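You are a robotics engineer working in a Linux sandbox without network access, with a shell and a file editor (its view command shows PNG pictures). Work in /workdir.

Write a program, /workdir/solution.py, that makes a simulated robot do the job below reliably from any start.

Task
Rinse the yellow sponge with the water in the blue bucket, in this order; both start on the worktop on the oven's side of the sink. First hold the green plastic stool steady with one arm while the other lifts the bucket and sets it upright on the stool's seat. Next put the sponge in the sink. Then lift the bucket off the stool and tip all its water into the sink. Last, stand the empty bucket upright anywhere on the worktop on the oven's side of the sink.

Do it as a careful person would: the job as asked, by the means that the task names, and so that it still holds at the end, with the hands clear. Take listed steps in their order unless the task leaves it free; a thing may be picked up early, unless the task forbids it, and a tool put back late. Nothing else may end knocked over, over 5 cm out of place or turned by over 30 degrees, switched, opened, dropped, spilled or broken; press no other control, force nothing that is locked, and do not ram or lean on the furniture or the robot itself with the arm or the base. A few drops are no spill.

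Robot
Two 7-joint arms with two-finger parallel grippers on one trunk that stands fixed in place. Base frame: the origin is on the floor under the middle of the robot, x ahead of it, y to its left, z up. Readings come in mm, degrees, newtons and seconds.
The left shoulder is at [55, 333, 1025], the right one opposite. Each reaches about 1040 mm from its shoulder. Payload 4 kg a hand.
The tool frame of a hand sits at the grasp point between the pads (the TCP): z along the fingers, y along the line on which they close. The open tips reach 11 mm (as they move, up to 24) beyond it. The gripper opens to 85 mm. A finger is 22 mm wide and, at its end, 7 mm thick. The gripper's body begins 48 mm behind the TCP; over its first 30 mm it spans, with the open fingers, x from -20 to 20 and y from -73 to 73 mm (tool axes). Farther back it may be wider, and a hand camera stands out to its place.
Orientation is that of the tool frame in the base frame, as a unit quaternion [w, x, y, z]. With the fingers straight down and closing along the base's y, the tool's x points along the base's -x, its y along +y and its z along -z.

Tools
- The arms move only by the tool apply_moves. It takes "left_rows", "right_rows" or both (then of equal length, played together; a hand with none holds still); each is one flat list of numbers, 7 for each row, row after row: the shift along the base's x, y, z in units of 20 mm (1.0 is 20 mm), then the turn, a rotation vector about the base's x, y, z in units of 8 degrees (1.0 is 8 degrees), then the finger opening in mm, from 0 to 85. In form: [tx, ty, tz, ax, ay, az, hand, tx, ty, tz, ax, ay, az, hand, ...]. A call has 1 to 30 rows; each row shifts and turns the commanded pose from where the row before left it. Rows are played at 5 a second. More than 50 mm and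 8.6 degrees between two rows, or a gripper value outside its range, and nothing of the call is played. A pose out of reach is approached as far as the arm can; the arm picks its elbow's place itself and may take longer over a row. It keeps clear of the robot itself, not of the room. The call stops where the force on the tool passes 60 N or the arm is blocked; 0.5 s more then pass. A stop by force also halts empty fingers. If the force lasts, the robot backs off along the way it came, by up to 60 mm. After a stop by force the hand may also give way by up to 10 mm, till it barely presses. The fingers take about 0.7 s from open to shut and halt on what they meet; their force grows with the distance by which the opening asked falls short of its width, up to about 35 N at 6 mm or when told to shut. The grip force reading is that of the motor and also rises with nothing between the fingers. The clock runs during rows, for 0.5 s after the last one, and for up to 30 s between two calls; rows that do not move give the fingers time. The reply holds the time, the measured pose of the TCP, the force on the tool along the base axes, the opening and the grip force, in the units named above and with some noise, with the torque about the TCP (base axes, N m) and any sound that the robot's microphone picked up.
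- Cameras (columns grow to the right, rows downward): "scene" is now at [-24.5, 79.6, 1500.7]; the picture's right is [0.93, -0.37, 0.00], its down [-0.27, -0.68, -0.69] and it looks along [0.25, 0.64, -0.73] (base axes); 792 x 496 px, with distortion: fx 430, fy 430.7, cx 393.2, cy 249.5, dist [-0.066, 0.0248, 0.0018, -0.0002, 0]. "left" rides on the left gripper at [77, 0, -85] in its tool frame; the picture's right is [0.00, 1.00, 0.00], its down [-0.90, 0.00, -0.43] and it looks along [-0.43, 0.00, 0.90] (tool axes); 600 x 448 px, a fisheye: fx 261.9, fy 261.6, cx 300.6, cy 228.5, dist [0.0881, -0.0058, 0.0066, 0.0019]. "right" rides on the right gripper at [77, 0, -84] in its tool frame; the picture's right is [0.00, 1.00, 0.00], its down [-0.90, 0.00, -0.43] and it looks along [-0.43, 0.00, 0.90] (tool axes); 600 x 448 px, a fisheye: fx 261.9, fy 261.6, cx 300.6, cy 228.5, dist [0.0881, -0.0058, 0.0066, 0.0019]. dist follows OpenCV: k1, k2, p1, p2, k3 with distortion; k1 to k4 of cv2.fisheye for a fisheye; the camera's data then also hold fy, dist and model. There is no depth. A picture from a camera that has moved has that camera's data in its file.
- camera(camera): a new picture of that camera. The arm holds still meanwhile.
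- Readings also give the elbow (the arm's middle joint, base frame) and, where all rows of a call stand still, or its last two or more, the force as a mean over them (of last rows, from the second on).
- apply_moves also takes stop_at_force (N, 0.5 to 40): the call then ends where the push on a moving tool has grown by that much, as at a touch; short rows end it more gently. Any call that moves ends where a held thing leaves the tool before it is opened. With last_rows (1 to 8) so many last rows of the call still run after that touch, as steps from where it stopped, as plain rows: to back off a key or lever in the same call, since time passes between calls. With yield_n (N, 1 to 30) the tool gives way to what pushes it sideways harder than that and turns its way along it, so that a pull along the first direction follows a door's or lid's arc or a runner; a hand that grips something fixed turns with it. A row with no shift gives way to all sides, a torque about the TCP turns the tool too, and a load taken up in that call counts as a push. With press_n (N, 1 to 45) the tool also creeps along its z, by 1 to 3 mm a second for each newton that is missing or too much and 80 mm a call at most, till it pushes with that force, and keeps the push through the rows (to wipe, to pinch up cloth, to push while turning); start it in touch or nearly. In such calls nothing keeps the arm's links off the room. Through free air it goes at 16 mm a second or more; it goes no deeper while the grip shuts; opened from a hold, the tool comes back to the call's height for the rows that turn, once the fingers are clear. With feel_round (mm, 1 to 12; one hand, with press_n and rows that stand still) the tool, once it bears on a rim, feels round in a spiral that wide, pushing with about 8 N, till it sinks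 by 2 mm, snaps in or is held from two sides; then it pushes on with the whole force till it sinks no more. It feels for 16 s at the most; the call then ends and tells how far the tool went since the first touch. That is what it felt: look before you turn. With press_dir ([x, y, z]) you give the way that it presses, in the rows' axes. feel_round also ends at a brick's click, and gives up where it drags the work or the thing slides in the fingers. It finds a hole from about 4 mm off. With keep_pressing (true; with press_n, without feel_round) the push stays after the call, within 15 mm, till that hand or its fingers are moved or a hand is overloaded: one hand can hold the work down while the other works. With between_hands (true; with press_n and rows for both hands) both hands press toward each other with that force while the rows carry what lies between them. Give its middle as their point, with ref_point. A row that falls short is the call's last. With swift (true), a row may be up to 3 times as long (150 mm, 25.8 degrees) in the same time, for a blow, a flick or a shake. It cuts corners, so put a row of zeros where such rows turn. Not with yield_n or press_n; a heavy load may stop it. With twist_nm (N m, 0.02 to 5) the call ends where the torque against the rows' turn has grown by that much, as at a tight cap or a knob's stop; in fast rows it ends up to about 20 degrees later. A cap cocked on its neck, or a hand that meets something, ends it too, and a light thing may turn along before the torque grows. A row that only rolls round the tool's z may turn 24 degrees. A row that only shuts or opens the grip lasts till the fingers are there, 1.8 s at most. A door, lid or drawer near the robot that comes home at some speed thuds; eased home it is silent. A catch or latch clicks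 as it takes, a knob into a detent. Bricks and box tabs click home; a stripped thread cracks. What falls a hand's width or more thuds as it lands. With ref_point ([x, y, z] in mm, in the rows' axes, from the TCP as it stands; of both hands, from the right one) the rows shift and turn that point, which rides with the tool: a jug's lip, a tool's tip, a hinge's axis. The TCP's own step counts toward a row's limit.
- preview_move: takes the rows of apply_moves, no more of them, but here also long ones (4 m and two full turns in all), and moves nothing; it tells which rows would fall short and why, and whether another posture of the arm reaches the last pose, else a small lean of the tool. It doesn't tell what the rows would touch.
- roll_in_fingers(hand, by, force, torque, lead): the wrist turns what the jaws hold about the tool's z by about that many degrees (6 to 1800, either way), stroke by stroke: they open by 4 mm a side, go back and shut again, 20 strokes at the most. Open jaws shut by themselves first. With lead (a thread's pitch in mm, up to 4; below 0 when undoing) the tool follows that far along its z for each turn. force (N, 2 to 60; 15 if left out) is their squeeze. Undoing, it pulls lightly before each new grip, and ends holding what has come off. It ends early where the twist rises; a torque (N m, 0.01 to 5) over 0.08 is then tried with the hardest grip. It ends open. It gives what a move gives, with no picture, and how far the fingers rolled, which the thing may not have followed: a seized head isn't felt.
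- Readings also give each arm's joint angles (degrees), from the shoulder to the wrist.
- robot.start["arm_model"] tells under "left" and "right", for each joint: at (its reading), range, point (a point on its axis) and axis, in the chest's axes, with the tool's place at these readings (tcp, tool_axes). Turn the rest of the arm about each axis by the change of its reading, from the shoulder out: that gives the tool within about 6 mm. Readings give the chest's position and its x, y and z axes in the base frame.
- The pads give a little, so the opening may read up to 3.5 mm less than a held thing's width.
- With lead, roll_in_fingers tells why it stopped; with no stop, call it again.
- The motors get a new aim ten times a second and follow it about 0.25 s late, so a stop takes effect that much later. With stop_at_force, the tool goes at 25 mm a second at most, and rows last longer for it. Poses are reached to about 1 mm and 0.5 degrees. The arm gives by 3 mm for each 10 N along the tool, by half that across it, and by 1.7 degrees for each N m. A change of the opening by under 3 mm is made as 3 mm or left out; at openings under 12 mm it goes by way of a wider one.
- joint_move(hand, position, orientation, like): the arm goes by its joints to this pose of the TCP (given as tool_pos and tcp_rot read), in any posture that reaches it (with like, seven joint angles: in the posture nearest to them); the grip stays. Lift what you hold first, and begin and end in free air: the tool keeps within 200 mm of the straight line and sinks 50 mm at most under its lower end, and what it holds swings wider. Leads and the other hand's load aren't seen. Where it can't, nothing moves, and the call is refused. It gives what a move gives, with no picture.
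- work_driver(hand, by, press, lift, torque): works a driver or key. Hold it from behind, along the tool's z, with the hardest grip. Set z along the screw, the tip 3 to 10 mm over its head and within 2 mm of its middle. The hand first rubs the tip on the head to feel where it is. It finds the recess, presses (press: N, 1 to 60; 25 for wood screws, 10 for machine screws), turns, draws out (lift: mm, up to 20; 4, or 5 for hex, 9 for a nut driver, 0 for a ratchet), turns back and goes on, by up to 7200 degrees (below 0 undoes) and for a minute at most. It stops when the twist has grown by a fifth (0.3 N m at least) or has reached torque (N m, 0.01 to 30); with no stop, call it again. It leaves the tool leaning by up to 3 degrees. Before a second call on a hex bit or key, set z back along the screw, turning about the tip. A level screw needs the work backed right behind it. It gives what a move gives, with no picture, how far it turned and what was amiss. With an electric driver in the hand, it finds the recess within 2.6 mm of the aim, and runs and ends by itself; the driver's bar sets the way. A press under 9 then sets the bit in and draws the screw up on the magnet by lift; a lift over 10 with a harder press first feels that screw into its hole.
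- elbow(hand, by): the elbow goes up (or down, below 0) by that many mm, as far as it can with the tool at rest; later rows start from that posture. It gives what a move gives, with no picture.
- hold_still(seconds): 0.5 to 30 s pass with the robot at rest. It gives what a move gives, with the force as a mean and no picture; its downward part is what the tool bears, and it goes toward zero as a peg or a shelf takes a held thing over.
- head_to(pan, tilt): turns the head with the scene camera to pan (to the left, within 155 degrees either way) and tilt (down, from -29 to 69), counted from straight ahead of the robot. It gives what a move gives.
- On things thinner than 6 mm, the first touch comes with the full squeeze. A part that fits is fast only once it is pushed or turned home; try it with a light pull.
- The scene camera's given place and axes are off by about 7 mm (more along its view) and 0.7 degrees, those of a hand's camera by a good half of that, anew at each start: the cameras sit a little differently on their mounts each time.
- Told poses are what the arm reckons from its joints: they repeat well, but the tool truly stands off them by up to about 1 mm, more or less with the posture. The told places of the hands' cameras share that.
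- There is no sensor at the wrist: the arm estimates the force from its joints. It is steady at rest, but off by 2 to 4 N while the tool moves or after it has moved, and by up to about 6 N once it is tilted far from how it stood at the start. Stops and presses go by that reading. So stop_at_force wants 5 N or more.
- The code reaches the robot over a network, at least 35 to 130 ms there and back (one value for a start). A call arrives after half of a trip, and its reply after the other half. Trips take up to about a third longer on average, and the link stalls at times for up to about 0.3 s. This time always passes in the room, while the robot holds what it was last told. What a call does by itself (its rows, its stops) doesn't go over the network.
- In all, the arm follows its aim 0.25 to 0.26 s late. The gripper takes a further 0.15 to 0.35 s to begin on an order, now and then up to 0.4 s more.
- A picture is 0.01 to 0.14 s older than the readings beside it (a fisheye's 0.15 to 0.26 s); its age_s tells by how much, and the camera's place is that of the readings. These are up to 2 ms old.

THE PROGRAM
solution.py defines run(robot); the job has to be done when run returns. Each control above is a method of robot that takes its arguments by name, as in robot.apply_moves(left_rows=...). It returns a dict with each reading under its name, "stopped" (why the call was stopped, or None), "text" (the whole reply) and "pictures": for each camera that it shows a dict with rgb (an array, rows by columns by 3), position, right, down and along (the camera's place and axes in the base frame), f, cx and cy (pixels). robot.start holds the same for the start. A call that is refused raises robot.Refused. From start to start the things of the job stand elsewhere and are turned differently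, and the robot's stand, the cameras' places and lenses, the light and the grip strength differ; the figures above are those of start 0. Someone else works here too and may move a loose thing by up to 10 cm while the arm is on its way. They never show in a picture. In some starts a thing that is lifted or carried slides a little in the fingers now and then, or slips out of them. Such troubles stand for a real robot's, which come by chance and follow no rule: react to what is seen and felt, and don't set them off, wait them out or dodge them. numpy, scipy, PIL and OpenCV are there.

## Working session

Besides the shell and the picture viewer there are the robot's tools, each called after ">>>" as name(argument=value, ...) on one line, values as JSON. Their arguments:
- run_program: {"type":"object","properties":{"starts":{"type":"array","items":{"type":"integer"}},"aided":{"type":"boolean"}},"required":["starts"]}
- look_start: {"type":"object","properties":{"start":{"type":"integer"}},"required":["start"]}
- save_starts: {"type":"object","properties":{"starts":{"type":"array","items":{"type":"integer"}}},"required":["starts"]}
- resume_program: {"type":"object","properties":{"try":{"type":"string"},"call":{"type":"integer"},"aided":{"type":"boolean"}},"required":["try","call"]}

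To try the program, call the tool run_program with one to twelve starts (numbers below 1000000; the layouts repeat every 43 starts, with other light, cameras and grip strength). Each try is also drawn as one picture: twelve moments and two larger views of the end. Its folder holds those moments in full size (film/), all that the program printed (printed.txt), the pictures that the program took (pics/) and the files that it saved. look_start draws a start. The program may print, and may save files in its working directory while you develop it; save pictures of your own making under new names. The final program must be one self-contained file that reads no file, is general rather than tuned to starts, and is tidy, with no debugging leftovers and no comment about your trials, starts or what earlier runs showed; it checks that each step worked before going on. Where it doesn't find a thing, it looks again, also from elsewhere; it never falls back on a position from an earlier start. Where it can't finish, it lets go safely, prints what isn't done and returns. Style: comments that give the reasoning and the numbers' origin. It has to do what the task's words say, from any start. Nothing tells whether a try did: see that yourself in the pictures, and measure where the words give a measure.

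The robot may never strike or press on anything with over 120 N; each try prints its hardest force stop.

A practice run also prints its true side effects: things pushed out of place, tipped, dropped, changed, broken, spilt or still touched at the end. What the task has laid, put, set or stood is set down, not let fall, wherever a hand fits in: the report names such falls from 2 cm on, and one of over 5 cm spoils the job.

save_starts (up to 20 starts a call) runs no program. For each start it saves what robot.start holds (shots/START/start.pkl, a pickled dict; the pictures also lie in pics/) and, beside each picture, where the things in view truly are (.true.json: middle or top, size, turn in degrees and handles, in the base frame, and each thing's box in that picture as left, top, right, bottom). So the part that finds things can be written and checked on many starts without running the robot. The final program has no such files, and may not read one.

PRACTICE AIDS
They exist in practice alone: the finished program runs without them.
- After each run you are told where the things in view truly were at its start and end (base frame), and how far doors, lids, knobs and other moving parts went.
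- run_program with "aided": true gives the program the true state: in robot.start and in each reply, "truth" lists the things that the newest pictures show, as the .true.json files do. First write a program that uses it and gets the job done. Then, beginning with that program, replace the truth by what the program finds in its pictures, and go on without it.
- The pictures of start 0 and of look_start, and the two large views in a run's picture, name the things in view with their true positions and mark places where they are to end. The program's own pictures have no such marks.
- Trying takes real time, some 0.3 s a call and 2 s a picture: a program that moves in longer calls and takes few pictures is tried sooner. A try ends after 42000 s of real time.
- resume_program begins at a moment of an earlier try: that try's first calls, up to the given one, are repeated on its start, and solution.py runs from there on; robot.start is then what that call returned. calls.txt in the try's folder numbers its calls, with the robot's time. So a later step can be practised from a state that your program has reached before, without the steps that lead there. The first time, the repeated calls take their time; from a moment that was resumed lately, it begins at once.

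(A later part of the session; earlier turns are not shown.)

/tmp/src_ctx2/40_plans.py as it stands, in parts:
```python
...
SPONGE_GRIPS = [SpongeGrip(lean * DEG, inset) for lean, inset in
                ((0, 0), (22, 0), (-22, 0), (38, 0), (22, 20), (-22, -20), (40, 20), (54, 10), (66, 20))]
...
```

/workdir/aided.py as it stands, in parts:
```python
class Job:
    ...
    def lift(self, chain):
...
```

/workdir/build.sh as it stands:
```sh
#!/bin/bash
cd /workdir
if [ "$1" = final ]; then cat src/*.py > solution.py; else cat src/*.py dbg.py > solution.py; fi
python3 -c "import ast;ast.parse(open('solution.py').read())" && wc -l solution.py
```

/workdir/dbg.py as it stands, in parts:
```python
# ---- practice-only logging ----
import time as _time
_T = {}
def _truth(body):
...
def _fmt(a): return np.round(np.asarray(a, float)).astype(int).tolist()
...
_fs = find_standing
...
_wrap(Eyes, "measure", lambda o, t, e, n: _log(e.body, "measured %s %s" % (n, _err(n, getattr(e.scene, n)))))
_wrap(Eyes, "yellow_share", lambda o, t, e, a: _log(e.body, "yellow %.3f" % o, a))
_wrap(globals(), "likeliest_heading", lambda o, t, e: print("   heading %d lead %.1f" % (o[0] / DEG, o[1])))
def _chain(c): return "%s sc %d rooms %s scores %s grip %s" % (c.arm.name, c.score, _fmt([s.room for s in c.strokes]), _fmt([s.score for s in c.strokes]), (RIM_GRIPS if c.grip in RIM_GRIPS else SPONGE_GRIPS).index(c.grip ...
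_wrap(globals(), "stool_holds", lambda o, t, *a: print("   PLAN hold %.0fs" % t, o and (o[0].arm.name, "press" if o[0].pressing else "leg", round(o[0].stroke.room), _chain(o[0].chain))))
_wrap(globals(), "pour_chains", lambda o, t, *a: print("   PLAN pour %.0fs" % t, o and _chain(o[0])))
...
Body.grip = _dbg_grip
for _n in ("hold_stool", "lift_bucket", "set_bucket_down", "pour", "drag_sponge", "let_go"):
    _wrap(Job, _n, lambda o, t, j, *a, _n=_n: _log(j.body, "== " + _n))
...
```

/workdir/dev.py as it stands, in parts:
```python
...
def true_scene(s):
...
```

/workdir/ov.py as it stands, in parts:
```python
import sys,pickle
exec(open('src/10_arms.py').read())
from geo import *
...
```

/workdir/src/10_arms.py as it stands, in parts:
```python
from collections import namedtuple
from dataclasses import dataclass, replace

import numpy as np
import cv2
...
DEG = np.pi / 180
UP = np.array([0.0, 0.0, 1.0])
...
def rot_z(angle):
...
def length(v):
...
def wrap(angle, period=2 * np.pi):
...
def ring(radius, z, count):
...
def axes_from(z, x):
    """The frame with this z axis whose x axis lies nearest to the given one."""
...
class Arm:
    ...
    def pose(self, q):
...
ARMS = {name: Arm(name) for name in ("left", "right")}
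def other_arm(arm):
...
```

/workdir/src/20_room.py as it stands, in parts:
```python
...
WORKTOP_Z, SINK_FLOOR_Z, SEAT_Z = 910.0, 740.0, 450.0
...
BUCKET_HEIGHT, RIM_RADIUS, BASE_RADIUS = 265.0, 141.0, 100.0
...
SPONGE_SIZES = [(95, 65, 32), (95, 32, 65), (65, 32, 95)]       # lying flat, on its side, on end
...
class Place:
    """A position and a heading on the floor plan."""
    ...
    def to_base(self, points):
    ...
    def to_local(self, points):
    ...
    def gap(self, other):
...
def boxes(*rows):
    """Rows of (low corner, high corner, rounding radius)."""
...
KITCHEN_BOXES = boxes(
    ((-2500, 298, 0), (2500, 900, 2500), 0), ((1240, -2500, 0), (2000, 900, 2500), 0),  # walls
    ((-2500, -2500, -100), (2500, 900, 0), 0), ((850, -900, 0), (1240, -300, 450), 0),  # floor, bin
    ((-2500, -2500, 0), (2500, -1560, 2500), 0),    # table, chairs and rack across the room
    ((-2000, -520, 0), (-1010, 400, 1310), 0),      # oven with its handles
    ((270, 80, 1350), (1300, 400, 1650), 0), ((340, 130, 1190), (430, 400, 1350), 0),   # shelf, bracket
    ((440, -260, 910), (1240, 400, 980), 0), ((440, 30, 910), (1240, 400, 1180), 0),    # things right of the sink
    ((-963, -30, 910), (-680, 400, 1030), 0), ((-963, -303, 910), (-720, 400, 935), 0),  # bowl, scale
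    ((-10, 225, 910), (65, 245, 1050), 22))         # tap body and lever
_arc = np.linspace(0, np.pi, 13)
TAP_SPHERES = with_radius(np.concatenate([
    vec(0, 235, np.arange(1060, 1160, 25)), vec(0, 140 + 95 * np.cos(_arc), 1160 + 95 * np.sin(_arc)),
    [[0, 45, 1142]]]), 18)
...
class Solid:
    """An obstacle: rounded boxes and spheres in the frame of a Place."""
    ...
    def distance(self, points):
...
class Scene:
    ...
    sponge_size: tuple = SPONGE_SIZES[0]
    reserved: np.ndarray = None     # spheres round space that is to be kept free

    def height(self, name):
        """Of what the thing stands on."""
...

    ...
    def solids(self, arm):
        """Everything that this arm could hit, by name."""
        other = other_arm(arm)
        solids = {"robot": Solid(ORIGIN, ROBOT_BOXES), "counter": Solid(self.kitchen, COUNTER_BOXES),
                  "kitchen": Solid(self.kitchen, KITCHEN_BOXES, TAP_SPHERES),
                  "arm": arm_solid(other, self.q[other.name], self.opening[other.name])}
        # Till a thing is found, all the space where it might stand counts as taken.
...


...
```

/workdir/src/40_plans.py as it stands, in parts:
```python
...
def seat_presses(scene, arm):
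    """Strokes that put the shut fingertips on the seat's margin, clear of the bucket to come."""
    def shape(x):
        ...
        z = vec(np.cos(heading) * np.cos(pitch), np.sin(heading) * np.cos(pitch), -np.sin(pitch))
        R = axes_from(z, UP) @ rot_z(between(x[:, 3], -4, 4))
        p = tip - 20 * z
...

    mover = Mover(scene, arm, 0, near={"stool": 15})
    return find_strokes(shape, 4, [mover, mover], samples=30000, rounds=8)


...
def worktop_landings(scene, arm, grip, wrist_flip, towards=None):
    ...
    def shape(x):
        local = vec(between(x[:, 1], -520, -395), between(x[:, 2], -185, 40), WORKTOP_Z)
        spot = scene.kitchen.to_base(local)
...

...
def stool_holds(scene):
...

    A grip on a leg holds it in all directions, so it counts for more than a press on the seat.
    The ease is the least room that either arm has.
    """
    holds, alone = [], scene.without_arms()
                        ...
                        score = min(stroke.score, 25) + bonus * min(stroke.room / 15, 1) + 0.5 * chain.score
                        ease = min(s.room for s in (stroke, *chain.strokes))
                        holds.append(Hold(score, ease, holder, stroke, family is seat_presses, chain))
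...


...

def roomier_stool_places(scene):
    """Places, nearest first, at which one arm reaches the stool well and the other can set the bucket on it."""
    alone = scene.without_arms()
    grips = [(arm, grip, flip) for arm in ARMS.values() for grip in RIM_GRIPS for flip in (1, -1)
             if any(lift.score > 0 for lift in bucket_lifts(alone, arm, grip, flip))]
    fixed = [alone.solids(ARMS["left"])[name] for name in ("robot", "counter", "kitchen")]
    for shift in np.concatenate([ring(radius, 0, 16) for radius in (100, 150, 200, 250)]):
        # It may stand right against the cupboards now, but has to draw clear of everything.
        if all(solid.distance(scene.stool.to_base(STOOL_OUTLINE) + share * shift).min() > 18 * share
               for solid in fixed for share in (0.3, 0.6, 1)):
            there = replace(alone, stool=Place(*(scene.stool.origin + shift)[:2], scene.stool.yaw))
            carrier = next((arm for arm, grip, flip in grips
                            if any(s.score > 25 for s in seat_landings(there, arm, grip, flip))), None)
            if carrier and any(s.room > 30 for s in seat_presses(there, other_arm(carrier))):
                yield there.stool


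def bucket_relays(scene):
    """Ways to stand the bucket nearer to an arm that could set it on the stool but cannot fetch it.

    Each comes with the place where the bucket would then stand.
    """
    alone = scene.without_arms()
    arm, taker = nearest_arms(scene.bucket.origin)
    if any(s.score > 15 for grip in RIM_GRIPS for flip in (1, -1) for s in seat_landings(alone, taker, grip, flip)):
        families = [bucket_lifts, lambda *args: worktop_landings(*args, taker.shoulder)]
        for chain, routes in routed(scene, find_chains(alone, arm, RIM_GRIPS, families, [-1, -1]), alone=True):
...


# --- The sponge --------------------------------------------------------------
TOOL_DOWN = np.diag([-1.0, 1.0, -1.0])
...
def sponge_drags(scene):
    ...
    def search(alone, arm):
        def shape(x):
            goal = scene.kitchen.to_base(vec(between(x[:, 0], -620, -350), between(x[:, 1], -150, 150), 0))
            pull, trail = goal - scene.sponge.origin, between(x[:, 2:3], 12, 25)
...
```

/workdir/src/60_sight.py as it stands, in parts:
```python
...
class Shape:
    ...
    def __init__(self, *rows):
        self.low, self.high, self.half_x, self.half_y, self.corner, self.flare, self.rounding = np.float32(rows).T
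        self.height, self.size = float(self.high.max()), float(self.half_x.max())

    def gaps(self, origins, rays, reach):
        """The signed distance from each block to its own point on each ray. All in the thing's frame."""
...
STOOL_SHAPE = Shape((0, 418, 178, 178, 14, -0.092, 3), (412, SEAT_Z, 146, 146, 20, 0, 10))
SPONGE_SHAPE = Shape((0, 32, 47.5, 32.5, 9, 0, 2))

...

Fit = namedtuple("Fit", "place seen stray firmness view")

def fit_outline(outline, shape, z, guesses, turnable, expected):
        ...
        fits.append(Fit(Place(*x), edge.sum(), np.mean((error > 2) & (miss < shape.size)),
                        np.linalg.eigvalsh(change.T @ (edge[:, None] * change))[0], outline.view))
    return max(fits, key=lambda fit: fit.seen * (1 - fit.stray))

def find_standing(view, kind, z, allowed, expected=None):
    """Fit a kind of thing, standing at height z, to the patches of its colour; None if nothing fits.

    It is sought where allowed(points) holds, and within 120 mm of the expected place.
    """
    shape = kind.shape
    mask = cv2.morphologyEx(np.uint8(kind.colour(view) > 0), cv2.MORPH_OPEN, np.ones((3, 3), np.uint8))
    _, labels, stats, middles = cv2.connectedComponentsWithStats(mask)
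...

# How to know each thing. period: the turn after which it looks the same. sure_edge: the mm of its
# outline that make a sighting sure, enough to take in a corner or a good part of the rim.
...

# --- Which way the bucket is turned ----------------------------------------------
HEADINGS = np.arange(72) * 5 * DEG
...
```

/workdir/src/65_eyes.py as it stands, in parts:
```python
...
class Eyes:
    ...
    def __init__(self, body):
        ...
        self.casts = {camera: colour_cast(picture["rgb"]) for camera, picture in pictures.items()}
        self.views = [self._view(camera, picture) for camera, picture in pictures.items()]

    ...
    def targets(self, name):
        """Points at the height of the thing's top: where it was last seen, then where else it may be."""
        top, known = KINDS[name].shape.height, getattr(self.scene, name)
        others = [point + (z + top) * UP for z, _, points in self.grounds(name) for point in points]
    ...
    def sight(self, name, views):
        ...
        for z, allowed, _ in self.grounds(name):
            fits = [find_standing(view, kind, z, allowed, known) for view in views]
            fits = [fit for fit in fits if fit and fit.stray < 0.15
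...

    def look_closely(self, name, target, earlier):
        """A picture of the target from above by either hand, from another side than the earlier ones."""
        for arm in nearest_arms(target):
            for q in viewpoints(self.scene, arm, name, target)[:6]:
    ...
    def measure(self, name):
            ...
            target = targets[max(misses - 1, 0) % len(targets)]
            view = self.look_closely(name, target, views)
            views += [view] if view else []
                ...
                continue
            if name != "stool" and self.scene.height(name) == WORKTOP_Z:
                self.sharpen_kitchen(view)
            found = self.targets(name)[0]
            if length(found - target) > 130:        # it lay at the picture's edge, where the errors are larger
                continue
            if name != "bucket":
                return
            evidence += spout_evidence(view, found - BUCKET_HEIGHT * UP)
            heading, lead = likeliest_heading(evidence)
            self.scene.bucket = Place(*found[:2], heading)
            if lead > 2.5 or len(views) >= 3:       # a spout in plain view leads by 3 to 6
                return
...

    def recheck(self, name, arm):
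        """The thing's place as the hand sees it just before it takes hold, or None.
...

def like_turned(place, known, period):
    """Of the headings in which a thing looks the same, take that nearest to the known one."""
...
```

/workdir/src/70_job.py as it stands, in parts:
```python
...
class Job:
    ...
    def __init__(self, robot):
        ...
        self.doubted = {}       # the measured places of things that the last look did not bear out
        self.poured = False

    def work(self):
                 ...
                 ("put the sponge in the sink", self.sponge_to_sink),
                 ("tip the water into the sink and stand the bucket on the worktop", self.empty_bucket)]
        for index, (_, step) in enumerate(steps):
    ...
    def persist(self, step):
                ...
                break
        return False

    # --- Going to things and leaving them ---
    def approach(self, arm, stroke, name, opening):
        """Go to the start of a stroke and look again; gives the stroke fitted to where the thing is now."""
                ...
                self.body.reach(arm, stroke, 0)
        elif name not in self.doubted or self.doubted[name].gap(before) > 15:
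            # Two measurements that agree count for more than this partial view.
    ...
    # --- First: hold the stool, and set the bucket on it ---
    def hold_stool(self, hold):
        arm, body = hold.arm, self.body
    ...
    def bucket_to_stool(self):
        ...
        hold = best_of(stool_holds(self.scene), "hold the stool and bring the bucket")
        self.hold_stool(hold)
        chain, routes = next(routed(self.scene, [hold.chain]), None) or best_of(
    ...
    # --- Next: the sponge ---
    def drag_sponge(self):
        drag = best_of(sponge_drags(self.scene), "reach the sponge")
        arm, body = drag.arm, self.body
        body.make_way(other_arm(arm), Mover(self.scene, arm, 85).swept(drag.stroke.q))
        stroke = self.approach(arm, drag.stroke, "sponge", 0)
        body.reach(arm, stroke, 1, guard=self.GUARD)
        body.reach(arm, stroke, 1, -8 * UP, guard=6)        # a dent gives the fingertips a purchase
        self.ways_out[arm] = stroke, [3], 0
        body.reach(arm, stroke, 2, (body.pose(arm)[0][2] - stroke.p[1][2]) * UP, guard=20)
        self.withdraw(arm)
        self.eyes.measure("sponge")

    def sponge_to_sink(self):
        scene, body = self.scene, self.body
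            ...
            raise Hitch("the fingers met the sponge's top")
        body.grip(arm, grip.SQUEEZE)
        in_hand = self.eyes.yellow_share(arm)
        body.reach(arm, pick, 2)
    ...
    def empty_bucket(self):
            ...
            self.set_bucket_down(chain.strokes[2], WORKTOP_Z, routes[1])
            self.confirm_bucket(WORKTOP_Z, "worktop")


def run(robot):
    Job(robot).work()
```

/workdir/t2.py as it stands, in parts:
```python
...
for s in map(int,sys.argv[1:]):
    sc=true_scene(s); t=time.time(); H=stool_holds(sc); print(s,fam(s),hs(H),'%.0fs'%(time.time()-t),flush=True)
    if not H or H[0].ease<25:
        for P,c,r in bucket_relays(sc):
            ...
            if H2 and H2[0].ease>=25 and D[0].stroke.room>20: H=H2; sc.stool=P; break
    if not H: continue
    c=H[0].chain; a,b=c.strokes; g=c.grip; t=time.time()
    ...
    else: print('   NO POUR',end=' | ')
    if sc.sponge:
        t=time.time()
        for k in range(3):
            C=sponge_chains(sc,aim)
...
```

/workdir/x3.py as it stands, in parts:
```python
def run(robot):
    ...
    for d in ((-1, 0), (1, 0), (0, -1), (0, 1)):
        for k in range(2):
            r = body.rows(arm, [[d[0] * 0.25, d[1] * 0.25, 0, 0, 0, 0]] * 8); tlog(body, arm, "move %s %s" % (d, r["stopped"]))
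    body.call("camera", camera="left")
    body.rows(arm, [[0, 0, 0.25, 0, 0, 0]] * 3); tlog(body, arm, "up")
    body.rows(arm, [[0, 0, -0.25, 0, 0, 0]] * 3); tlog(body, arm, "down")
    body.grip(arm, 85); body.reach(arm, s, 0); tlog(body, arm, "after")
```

View /workdir/v/a.png

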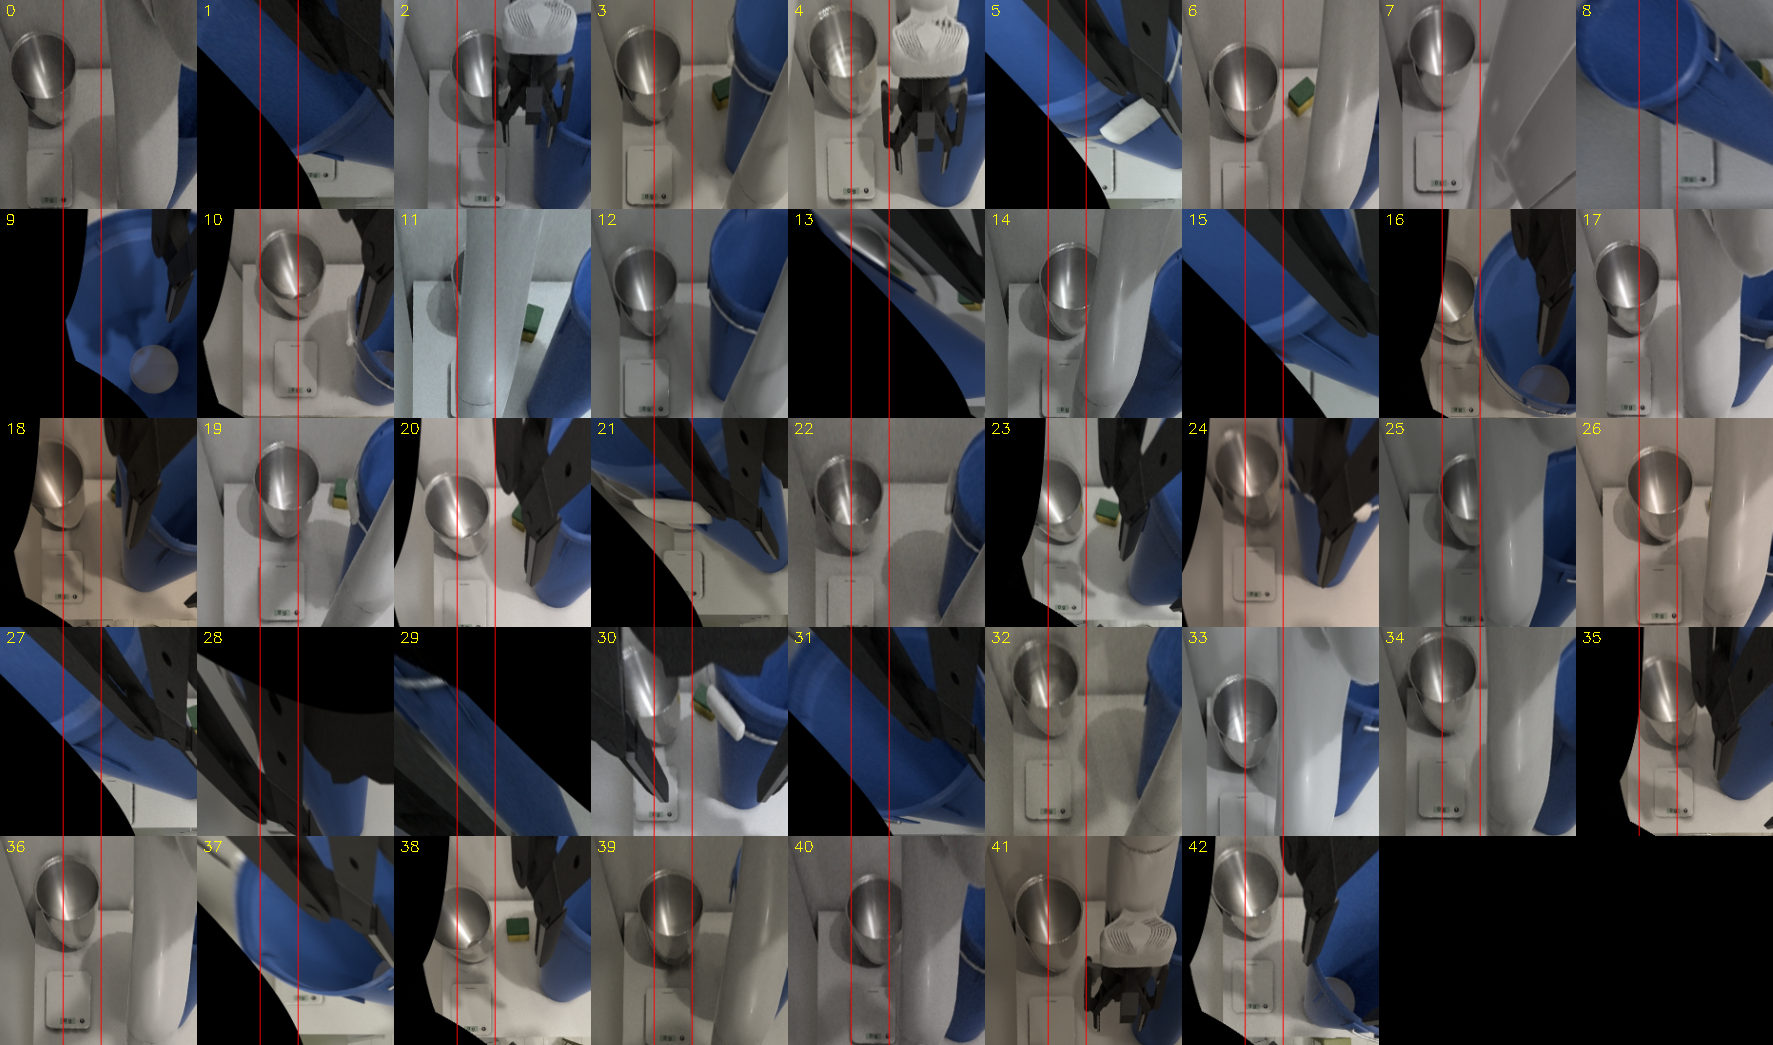

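```bash
cd /workdir
cat > ed.py <<'E'
def sub(f,a,b):
    f='/workdir/src/'+f if not f.startswith('/') else f
    s=open(f).read(); assert s.count(a)==1,(f,a,s.count(a)); open(f,'w').write(s.replace(a,b))
def span(f,a,b,new):
    f='/workdir/src/'+f; s=open(f).read(); i=s.index(a); j=s.index(b,i) if b else len(s); open(f,'w').write(s[:i]+new+s[j:])
E
python3 - <<'E'
from ed import *
f='20_room.py'
sub(f,'''    ((-963, -30, 910), (-680, 400, 1030), 0), ((-963, -303, 910), (-720, 400, 935), 0),  # bowl, scale
''','')
sub(f,'''    reserved: np.ndarray = None ''','''    bare_from: float = -610.0       # the kitchen's x up to which the bowl and the scale may stand
    reserved: np.ndarray = None ''')
sub(f,'''        other = other_arm(arm)
        solids = {''','''        other = other_arm(arm)
        bowl_and_scale = boxes(((-963, -10, 910), (self.bare_from, 400, 1025), 0),
                               ((-963, -303, 910), (self.bare_from - 15, 400, 930), 0))
        solids = {''')
sub(f,'Solid(self.kitchen, KITCHEN_BOXES, TAP_SPHERES)','Solid(self.kitchen, np.r_[KITCHEN_BOXES, bowl_and_scale], TAP_SPHERES)')
f='40_plans.py'
sub(f,'''    """Strokes that put the shut fingertips on the seat's margin, clear of the bucket to come."""''','''    """Strokes that put both shut fingertips on the seat's margin, clear of the bucket to come."""''')
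sub(f,'R = axes_from(z, UP) @ rot_z(between(x[:, 3], -4, 4))','R = axes_from(z, either(x[:, 3:4]) * UP)')
sub(f,'samples=30000, rounds=8','samples=20000, rounds=8')
sub(f,'between(x[:, 1], -520, -395), between(x[:, 2], -185, 40)','between(x[:, 1], -495, -390), between(x[:, 2], -185, 40)')
sub(f,"    The ease is the least room that either arm has.\n","    The ease is the worst score of any stroke.\n")
sub(f,"ease = min(s.room for s in (stroke, *chain.strokes))","ease = min(s.score for s in (stroke, *chain.strokes))")
sub(f,"for radius in (100, 150, 200, 250)","for radius in (90, 140, 190, 240)")
span(f,'def bucket_relays','# --- The sponge ---','''def bucket_relays(scene):
    """Ways to stand the bucket nearer to the farther arm, each with its routes."""
    arm, taker = nearest_arms(scene.bucket.origin)
    families = [bucket_lifts, lambda *args: worktop_landings(*args, taker.shoulder)]
    return routed(scene, find_chains(scene.without_arms(), arm, RIM_GRIPS, families, [-1, -1]), alone=True)


''')
span(f,'def roomier_stool_places','def bucket_relays','''def roomier_stool_places(scene):
    """Places, nearest first, at which one arm reaches the stool well and the other can set the bucket on it."""
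    alone = scene.without_arms()
    grips = [(arm, grip, flip) for arm in ARMS.values() for grip in RIM_GRIPS for flip in (1, -1)
             if any(lift.score > 10 for lift in bucket_lifts(alone, arm, grip, flip))]
    fixed = [alone.solids(ARMS["left"])[name] for name in ("robot", "counter", "kitchen")]
    for shift in np.concatenate([ring(radius, 0, 16) for radius in (90, 140, 190, 240)]):
        # It may stand right against the cupboards now, but has to draw clear of everything.
        if all(solid.distance(scene.stool.to_base(STOOL_OUTLINE) + share * shift).min() > 18 * share
               for solid in fixed for share in (0.3, 0.6, 1)):
            there = replace(alone, stool=Place(*(scene.stool.origin + shift)[:2], scene.stool.yaw))
            carrier = next((arm for arm, grip, flip in grips
                            if any(s.score > 25 for s in seat_landings(there, arm, grip, flip))), None)
            if carrier and any(s.room > 30 for s in seat_presses(there, other_arm(carrier))):
                yield there.stool


def easing_draws(scene):
    """Draws of the stool after which it can be held and reached with ease."""
    for place in islice(roomier_stool_places(scene), 6):
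        for draw in stool_draws(scene, place)[:1]:
            if draw.score > 10 and any(hold.ease > 10 for hold in stool_holds(replace(scene, stool=place))[:1]):
                yield draw


''')
sub(f,'between(x[:, 0], -620, -350)','between(x[:, 0], -560, -350)')
sub('10_arms.py','from dataclasses import dataclass, replace\n','from dataclasses import dataclass, replace\nfrom itertools import islice\n')

f='60_sight.py'
sub(f,'SPONGE_SHAPE = Shape((0, 32, 47.5, 32.5, 9, 0, 2))','SPONGE_SHAPES = [Shape((0, height, long / 2, wide / 2, 9, 0, 2)) for long, wide, height in SPONGE_SIZES]')
sub(f,'''        self.height, self.size = float(self.high.max()), float(self.half_x.max())
''','''        self.height, self.size = float(self.high.max()), float(self.half_x.max())
        self.box = (2 * self.size, 2 * float(self.half_y.max()), self.height)
''')
sub(f,'"place seen stray firmness view"','"place seen stray firmness view shape"')
sub(f,'[0], outline.view))','[0], outline.view, shape))')
sub(f,'''def find_standing(view, kind, z, allowed, expected=None):
    """Fit a kind of thing, standing at height z, to the patches of its colour; None if nothing fits.
''','''def find_standing(view, kind, shape, z, allowed, expected=None):
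    """Fit a shape of a kind of thing, standing at height z, to the patches of its colour; None if nothing fits.
''')
sub(f,'''    shape = kind.shape
''','')
span(f,'# How to know each thing.','# --- Which way the bucket','''# How to know each thing. shapes: the ways it may lie, the usual one first. period: the turn after which
# it looks the same. sure_edge: the mm of its outline that make a sighting sure, enough to take in a
# corner or a good part of the rim.
Kind = namedtuple("Kind", "shapes colour period sure_edge")
KINDS = {"bucket": Kind([BUCKET_SHAPE], View.blue, 0, 200),
         "stool": Kind([STOOL_SHAPE], lambda view: view.leafy(0.11), np.pi / 2, 450),
         "sponge": Kind(SPONGE_SHAPES, lambda view: view.leafy(0.22), np.pi, 150)}


def sure_fit(view, kind, z, allowed, expected):
    """The fit of a thing that the view shows beyond doubt, or None. An unusual lie has to fit much better."""
    fits = [find_standing(view, kind, shape, z, allowed, expected) for shape in kind.shapes]
    fits = [fit for fit in fits if fit and fit.stray < 0.15
            and fit.seen > kind.sure_edge and fit.firmness > 0.08 * kind.sure_edge]
    return max(fits, key=lambda fit: fit.seen * (1.3 if fit.shape is kind.shapes[0] else 1), default=None)


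''')
f='65_eyes.py'
sub(f,'''        self.views = [self._view(''','''        self.shapes = {name: kind.shapes[0] for name, kind in KINDS.items()}
        self.views = [self._view(''')
sub(f,'KINDS[name].shape.height','self.shapes[name].height')
span(f,'            fits = [find_standing(view, kind, z','        return False\n\n    def scan','''            fits = [fit for view in views if (fit := sure_fit(view, kind, z, allowed, known))]
            if fits:
                fit = min(fits, key=lambda fit: length(fit.view.position - fit.place.origin - z * UP))
                self.scene.put(name, like_turned(fit.place, known, kind.period), z)
                self.shapes[name] = fit.shape
                self.scene.sponge_size = self.shapes["sponge"].box
                return True
''')
sub(f,'''    def look_closely(self, name, target, earlier):
        """A picture of the target from above by either hand, from another side than the earlier ones."""
        for arm in nearest_arms(target):''','''    def look_closely(self, name, target, arms, earlier=()):
        """A picture of the target from above by one of these arms, from another side than the earlier ones."""
        for arm in arms:''')
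sub(f,'self.look_closely(name, target, views)','self.look_closely(name, target, nearest_arms(target), views)')
sub(f,'''            if name != "stool" and self.scene.height(name) == WORKTOP_Z:
                self.sharpen_kitchen(view)
            found = self.targets(name)[0]
            if length(found - target) > 130:        # it lay at the picture's edge, where the errors are larger
                continue
''','''            found = self.targets(name)[0]
            if length(found - target) > 130:        # it lay at the picture's edge, where the errors are larger
                continue
            if self.scene.height(name) == WORKTOP_Z:
                self.sharpen_kitchen(view)
                # Where it stands, and 40 mm round it, nothing else does.
                edge = self.scene.kitchen.to_local(found)[0] - min(self.shapes[name].size, BASE_RADIUS) - 40
                self.scene.bare_from = min(self.scene.bare_from, edge)
''')
span(f,'    def recheck(self','def like_turned','''    def recheck(self, name, view):
        """The thing's place in a view taken just before the hand takes hold, or None.

        That close only a part of it shows, which is enough to tell whether it has moved.
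        """
        kind, known = KINDS[name], getattr(self.scene, name)
        z, allowed, _ = self.grounds(name)[0]
        fit = find_standing(view, kind, self.shapes[name], z, allowed, known)
        if fit is None or fit.seen < 0.4 * kind.sure_edge or fit.stray > 0.3:
            return None
        return like_turned(fit.place, known, kind.period)

    def sponge_share(self, arm):
        """How much of the hand's picture the sponge fills."""
        return np.mean(KINDS["sponge"].colour(self.take(arm.name)) > 0)


''')
f='70_job.py'
sub(f,'''        self.poured = False
''','''        self.stool_home = None  # where the stool stood, if it had to be drawn aside
        self.relayed = self.poured = False
''')
sub(f,'''stand the bucket on the worktop", self.empty_bucket)]''','''stand the bucket on the worktop", self.empty_bucket),
                 ("leave the stool where it stood", self.stool_back)]''')
span(f,'    def approach(self','        elif name not in self.doubted','''    def approach(self, arm, stroke, name, opening, overseen=False):
        """Go to the start of a stroke and look again; gives the stroke fitted to where the thing is now.

        overseen: this hand would see the thing only edge on, so the other one looks from above.
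        """
        self.body.make_way(other_arm(arm), Mover(self.scene, arm, 85).swept(stroke.q))
        self.body.grip(arm, opening)
        if not self.body.travel_empty(arm, stroke.q[0]):
            raise Hitch(f"no route leads to the {name}")
        view = overseen and self.eyes.look_closely(name, self.eyes.targets(name)[0], [other_arm(arm)])
        before, now = getattr(self.scene, name), self.eyes.recheck(name, view or self.eyes.take(arm.name))
        fitted = now and stroke._replace(p=now.to_base(before.to_local(stroke.p)),
                                         R=rot_z(now.yaw - before.yaw) @ stroke.R)
        if now and length(fitted.p[1] - stroke.p[1]) < self.NUDGE and abs(now.yaw - before.yaw) < 12 * DEG:
            if name != "stool":     # two looks at the stool differ by about as much as either is off
                stroke = fitted
                self.body.reach(arm, stroke, 0)
''')
sub(f,'''        self.body.make_way(other_arm(arm), Mover(self.scene, arm, 85).swept(stroke.q))
''','''        if other_arm(arm) not in self.ways_out:
            self.body.make_way(other_arm(arm), Mover(self.scene, arm, 85).swept(stroke.q))
''')
span(f,'    def hold_stool(self','        self.hold_stool(hold)','''    def take_leg(self, arm, stroke):
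        stroke = self.approach(arm, stroke, "stool", 85)
        if not (self.body.reach(arm, stroke, 2, guard=self.GUARD) and 35 < self.body.grip(arm, 0) < 62):
            raise Hitch("the jaws are not on the stool's leg")      # which is 51 mm wide there

    def hold_stool(self, hold):
        arm, body = hold.arm, self.body
        if not hold.pressing:
            return self.take_leg(arm, hold.stroke)
        stroke = self.approach(arm, hold.stroke, "stool", 0, overseen=True)
        if body.reach(arm, stroke, -1, guard=8) and body.reach(arm, stroke, -1, -20 * UP, guard=8):
            raise Hitch("the fingertips did not meet the seat")
        body.rows(arm, np.zeros((10, 6)), press_n=12, press_dir=[0, 0, -1], keep_pressing=True)
        if body.weight(arm) > -6:
            raise Hitch("the fingertips do not bear on the seat")

    def draw_stool(self, draw):
        """It slides at 2 N. Wherever it stops, the fingers leave the leg straight back."""
        arm, stroke = draw.arm, draw.stroke
        self.stool_home = self.stool_home or self.scene.stool
        self.take_leg(arm, stroke)
        self.body.reach(arm, stroke, 3, guard=self.GUARD)
        p, R = self.body.pose(arm)
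        left_over = p - stroke.p[3]
        self.scene.stool = Place(*(self.scene.stool.origin + p - stroke.p[2])[:2], self.scene.stool.yaw)
        self.ways_out[arm] = stroke._replace(p=stroke.p + left_over), [5], 85
        self.withdraw(arm)
        self.eyes.measure("stool")

    def relay_bucket(self):
        self.relayed = True
        self.eyes.measure("sponge")     # so as not to stand the bucket on it
        chain, routes = best_of(bucket_relays(self.scene), "bring the bucket within the other arm's reach")
        self.body.make_way(other_arm(chain.arm), chain_space(self.scene, chain, routes))
        self.lift_bucket(chain)
        self.set_bucket_down(chain.strokes[1], WORKTOP_Z, routes[0])
        self.confirm_bucket(WORKTOP_Z, "worktop")

    def workable_hold(self):
        """The best way to hold the stool. Only if there is no safe one, the stool or the bucket is moved first."""
        for attempt in range(4):
            holds = stool_holds(self.scene)
            if attempt == 3 or (holds and holds[0].ease > 0):
                break
            draw = next(easing_draws(self.scene), None)
            if draw:
                self.draw_stool(draw)
            elif holds or self.relayed:
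                break
            else:
                self.relay_bucket()
        return best_of(holds, "hold the stool and bring the bucket")

    def bucket_to_stool(self):
        self.eyes.measure("bucket")
        if self.scene.bucket_z == SEAT_Z:
            return
        self.eyes.measure("stool")
        hold = self.workable_hold()
''')
span(f,'    def drag_sponge(self','    def sponge_to_sink','''    def drag_sponge(self):
        drag = best_of(sponge_drags(self.scene), "reach the sponge")
        arm, body = drag.arm, self.body
        stroke = self.approach(arm, drag.stroke, "sponge", DRAG_OPENING)
        if not body.reach(arm, stroke, 1, guard=self.GUARD):        # the dent takes 5 N
            raise Hitch("the fingertips met something firmer than the sponge")
        self.ways_out[arm] = stroke, [3], DRAG_OPENING
        body.reach(arm, stroke, 2, (body.pose(arm)[0][2] - stroke.p[1][2]) * UP, guard=20)
        self.scene.sponge = Place(*(self.scene.sponge.origin + stroke.p[2] - stroke.p[1])[:2], self.scene.sponge.yaw)
        self.withdraw(arm)
        self.eyes.measure("sponge")

''')
s=open('/workdir/src/70_job.py').read().replace('yellow_share','sponge_share').replace('grip.SQUEEZE','grip.squeeze'); open('/workdir/src/70_job.py','w').write(s)
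sub(f,'''            self.confirm_bucket(WORKTOP_Z, "worktop")


def run''','''            self.confirm_bucket(WORKTOP_Z, "worktop")

    def stool_back(self):
        """If it was drawn aside. With the errors of two looks, 25 mm and 12 degrees stay inside 50 and 30."""
        scene, home = self.scene, self.stool_home
        if home is None:
            return
        self.eyes.measure("stool")
        for attempt in range(4):
            askew = wrap(home.yaw - scene.stool.yaw, np.pi / 2)
            if scene.stool.gap(home) < 25 and abs(askew) < 12 * DEG:
                return
            if attempt == 3:
                raise Hitch("the stool is not back in its place")
            # Aim 8 mm further from the cupboards, which it may have touched.
            aim = Place(*(home.origin - 8 * scene.kitchen.axes[:, 1])[:2], scene.stool.yaw + askew)
            self.draw_stool(best_of(stool_draws(scene, aim), "put the stool back"))


def run''')
E
python3 - <<'E'
s=open('/workdir/dbg.py').read()
s=s.replace('''import time as _time
''','''import time as _time, builtins as _b
_file = open("log.txt", "w", buffering=1)
def print(*a):
    _b.print(*a, file=_file)
    if isinstance(a[0], str) and a[0].startswith(("Hitch", "Done", "Not done", "Letting")): _b.print(*a)
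''')
s=s.replace('''def find_standing(view, kind, z, allowed, expected=None):
    global _last
    _last = f = _fs(view, kind, z, allowed, expected); return f
def _lastfit(): return _last and "seen %d stray %.2f firm %d" % tuple(_last[1:4])''','''_fits = []
def find_standing(*a):
    global _last
    _last = f = _fs(*a); _fits.append(f); return f
def _lastfit():
    s = " ".join("[h%d seen %d stray %.2f firm %d]" % (f.shape.height, *f[1:4]) for f in _fits if f); _fits.clear(); return s''')
s=s.replace('"yellow_share"','"sponge_share"').replace('(RIM_GRIPS if c.grip in RIM_GRIPS else SPONGE_GRIPS).index(c.grip))','RIM_GRIPS.index(c.grip) if c.grip in RIM_GRIPS else (round(np.arcsin(-(TOOL_DOWN @ c.grip.axes)[2, 0]) / DEG), _fmt(c.grip.point)))')
s=s.replace('round(o[0].stroke.room), _chain(o[0].chain))))','round(o[0].stroke.room), "ease %d" % o[0].ease, _chain(o[0].chain))))\n_wrap(globals(), "stool_draws", lambda o, t, sc, pl: print("   PLAN draw %.0fs" % t, _fmt(pl.origin - sc.stool.origin), o and (o[0].arm.name, round(o[0].stroke.room))))')
s=s.replace('"drag_sponge", "let_go")','"drag_sponge", "let_go", "draw_stool", "relay_bucket")')
open('/workdir/dbg.py','w').write(s)
s=open('/workdir/t2.py').read()
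a=s.index('    if not H or H[0].ease<25'); b=s.index('    if not H: continue')
s=s[:a]+'''    for k in range(2):
        if H and H[0].ease>0: break
        d=next(easing_draws(sc),None)
        if d:
            m=d.stroke.p[3]-d.stroke.p[2]; home=sc.stool; sc.stool=Place(*(home.origin+m)[:2],home.yaw); H=stool_holds(sc); B=stool_draws(sc,home)
            print('   shift',m[:2],d.arm.name,round(d.score),B and round(B[0].score),hs(H),'%.0fs'%(time.time()-t),flush=True)
        elif not H:
            c,r=next(bucket_relays(sc)); a,b=(c.grip.standing(k.p[1],k.R[1]) for k in c.strokes); sc.bucket=Place(*b.origin[:2],sc.bucket.yaw+b.yaw-a.yaw); H=stool_holds(sc)
            print('   relay',sc.kitchen.to_local(b.origin)[:2],round(c.score),hs(H),'%.0fs'%(time.time()-t),flush=True)
        else: break
'''+s[b:]
s=s.replace("sc=true_scene(s); t=time.time(); H","sc=true_scene(s); sc.bare_from=min(-610,sc.kitchen.to_local(sc.bucket.origin)[0]-140); t=time.time(); H").replace("    if sc.sponge:\n","    if sc.sponge:\n        sc.bare_from=min(sc.bare_from,sc.kitchen.to_local(sc.sponge.origin)[0]-87)\n")
open('/workdir/t2.py','w').write(s)
E
./build.sh; export OMP_NUM_THREADS=1; (timeout 560 python3 t2.py 28 21 31 37 6 42 > /tmp/a.txt 2>&1 &  timeout 560 python3 t2.py 30 41 23 38 24 18 19 26 20 > /tmp/b.txt 2>&1; wait); cat /tmp/a.txt /tmp/b.txt
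```

```text
2143 solution.py
28 C NO HOLD 3s
   relay [-399. -185.] 37 left leg sc 51 ease 5 room 26 grip 6 rooms 40 7 sc 39 5 41s
   pour right 1 grip 6 [8, 37, 40] [7, 33, 34] 15s [ 73. -59.] | right sponge 8 [20, 39] miss 15 1s
21 B right press sc 21 ease 4 room 28 grip 5 rooms 40 24 sc 4 7 21s
   pour left 14 grip 6 [25, 37, 40] [23, 33, 39] 21s [ 65. -45.] | DRAG left 40 36 [-165. -105.] left sponge 36 [40, 40] miss 2 2s
31 B right press sc 20 ease 7 room 11 grip 2 rooms 40 39 sc 38 30 18s
   pour left 22 grip 2 [40, 35, 40] [38, 32, 39] 6s [ 58. -81.] | left sponge 31 [40, 40] miss 23 1s
37 B right press sc 24 ease 1 room 32 grip 8 rooms 40 19 sc 37 1 22s
   pour left 11 grip 8 [32, 40, 40] [19, 34, 38] 20s [-37. -75.] | left sponge -5 [20, 40] miss 12 DRAG left 40 43 [-146.  -93.] left sponge 37 [40, 40] miss 4 2s
6 A right leg sc 66 ease 37 room 37 grip 3 rooms 40 40 sc 38 39 4s
   pour left 24 grip 7 [40, 37, 40] [39, 31, 39] 16s [-100. -101.] | DRAG left 40 48 [ 59. -68.] left sponge 36 [40, 40] miss 19 2s
42 D right leg sc 64 ease 34 room 34 grip 5 rooms 40 40 sc 39 36 6s
   pour left 15 grip 4 [40, 32, 40] [26, 25, 39] 11s [-146.  -70.] | DRAG left 17 15 [-154. -179.] left sponge 31 [40, 40] miss 44 2s
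30 C NO HOLD 5s
   shift [-99. -99.] right 33 34 left press sc 36 ease 25 room 33 grip 6 rooms 40 40 sc 38 33 55s
   pour right 26 grip 2 [40, 40, 40] [40, 34, 37] 4s [ 57. -95.] | right sponge -2 [20, 40] miss 17 DRAG right 40 19 [ -84. -129.] right sponge 25 [40, 40] miss 15 3s
41 C left leg sc 37 ease -4 room 19 grip 2 rooms 40 7 sc 3 -4 28s
   shift [  -0. -190.] right 30 30 left press sc 32 ease 21 room 40 grip 8 rooms 40 40 sc 32 21 114s
   pour right 25 grip 4 [35, 40, 40] [33, 35, 40] 5s [ 21. -78.] | right sponge 24 [40, 40] miss 13 1s
23 D right leg sc 66 ease 33 room 34 grip 3 rooms 40 40 sc 39 38 3s
   pour left 22 grip 4 [40, 37, 40] [37, 31, 39] 8s [-39. -72.] | left sponge 33 [35, 40] miss 11 0s
38 D right leg sc 64 ease 35 room 35 grip 7 rooms 40 40 sc 35 38 7s
   pour left 24 grip 4 [40, 40, 40] [39, 34, 39] 8s [-149.  -69.] | left sponge 21 [40, 40] miss 77 3s
24 D right leg sc 65 ease 32 room 33 grip 5 rooms 40 40 sc 39 38 3s
   pour left 9 grip 7 [40, 22, 40] [39, 13, 40] 16s [-136.  -70.] | left sponge 28 [40, 39] miss 32 2s
18 D right leg sc 64 ease 35 room 37 grip 4 rooms 38 40 sc 37 38 7s
   pour left 23 grip 4 [40, 39, 40] [39, 30, 39] 8s [-34. -73.] | left sponge 28 [36, 40] miss 12 3s
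19 A right leg sc 66 ease 35 room 35 grip 2 rooms 40 40 sc 39 39 3s
   pour left 24 grip 4 [40, 40, 40] [39, 35, 39] 12s [ 18. -78.] | left sponge -7 [13, 40] miss 8 DRAG left 40 44 [  3. -93.] left sponge 30 [40, 40] miss 20 2s
26 A right leg sc 66 ease 36 room 37 grip 3 rooms 40 40 sc 39 38 4s
   pour left 26 grip 4 [40, 40, 40] [39, 34, 38] 7s [-146.  -47.] | left sponge 13 [14, 40] miss 7 1s
20 D right leg sc 65 ease 33 room 33 grip 4 rooms 40 40 sc 39 39 4s
   pour left 22 grip 6 [40, 37, 40] [39, 30, 39] 17s [-126.  -68.] | DRAG left 40 47 [-61. -88.] left sponge 27 [40, 40] miss 10 3s
```

```bash
cd /workdir
./build.sh
```

```text
2143 solution.py
```

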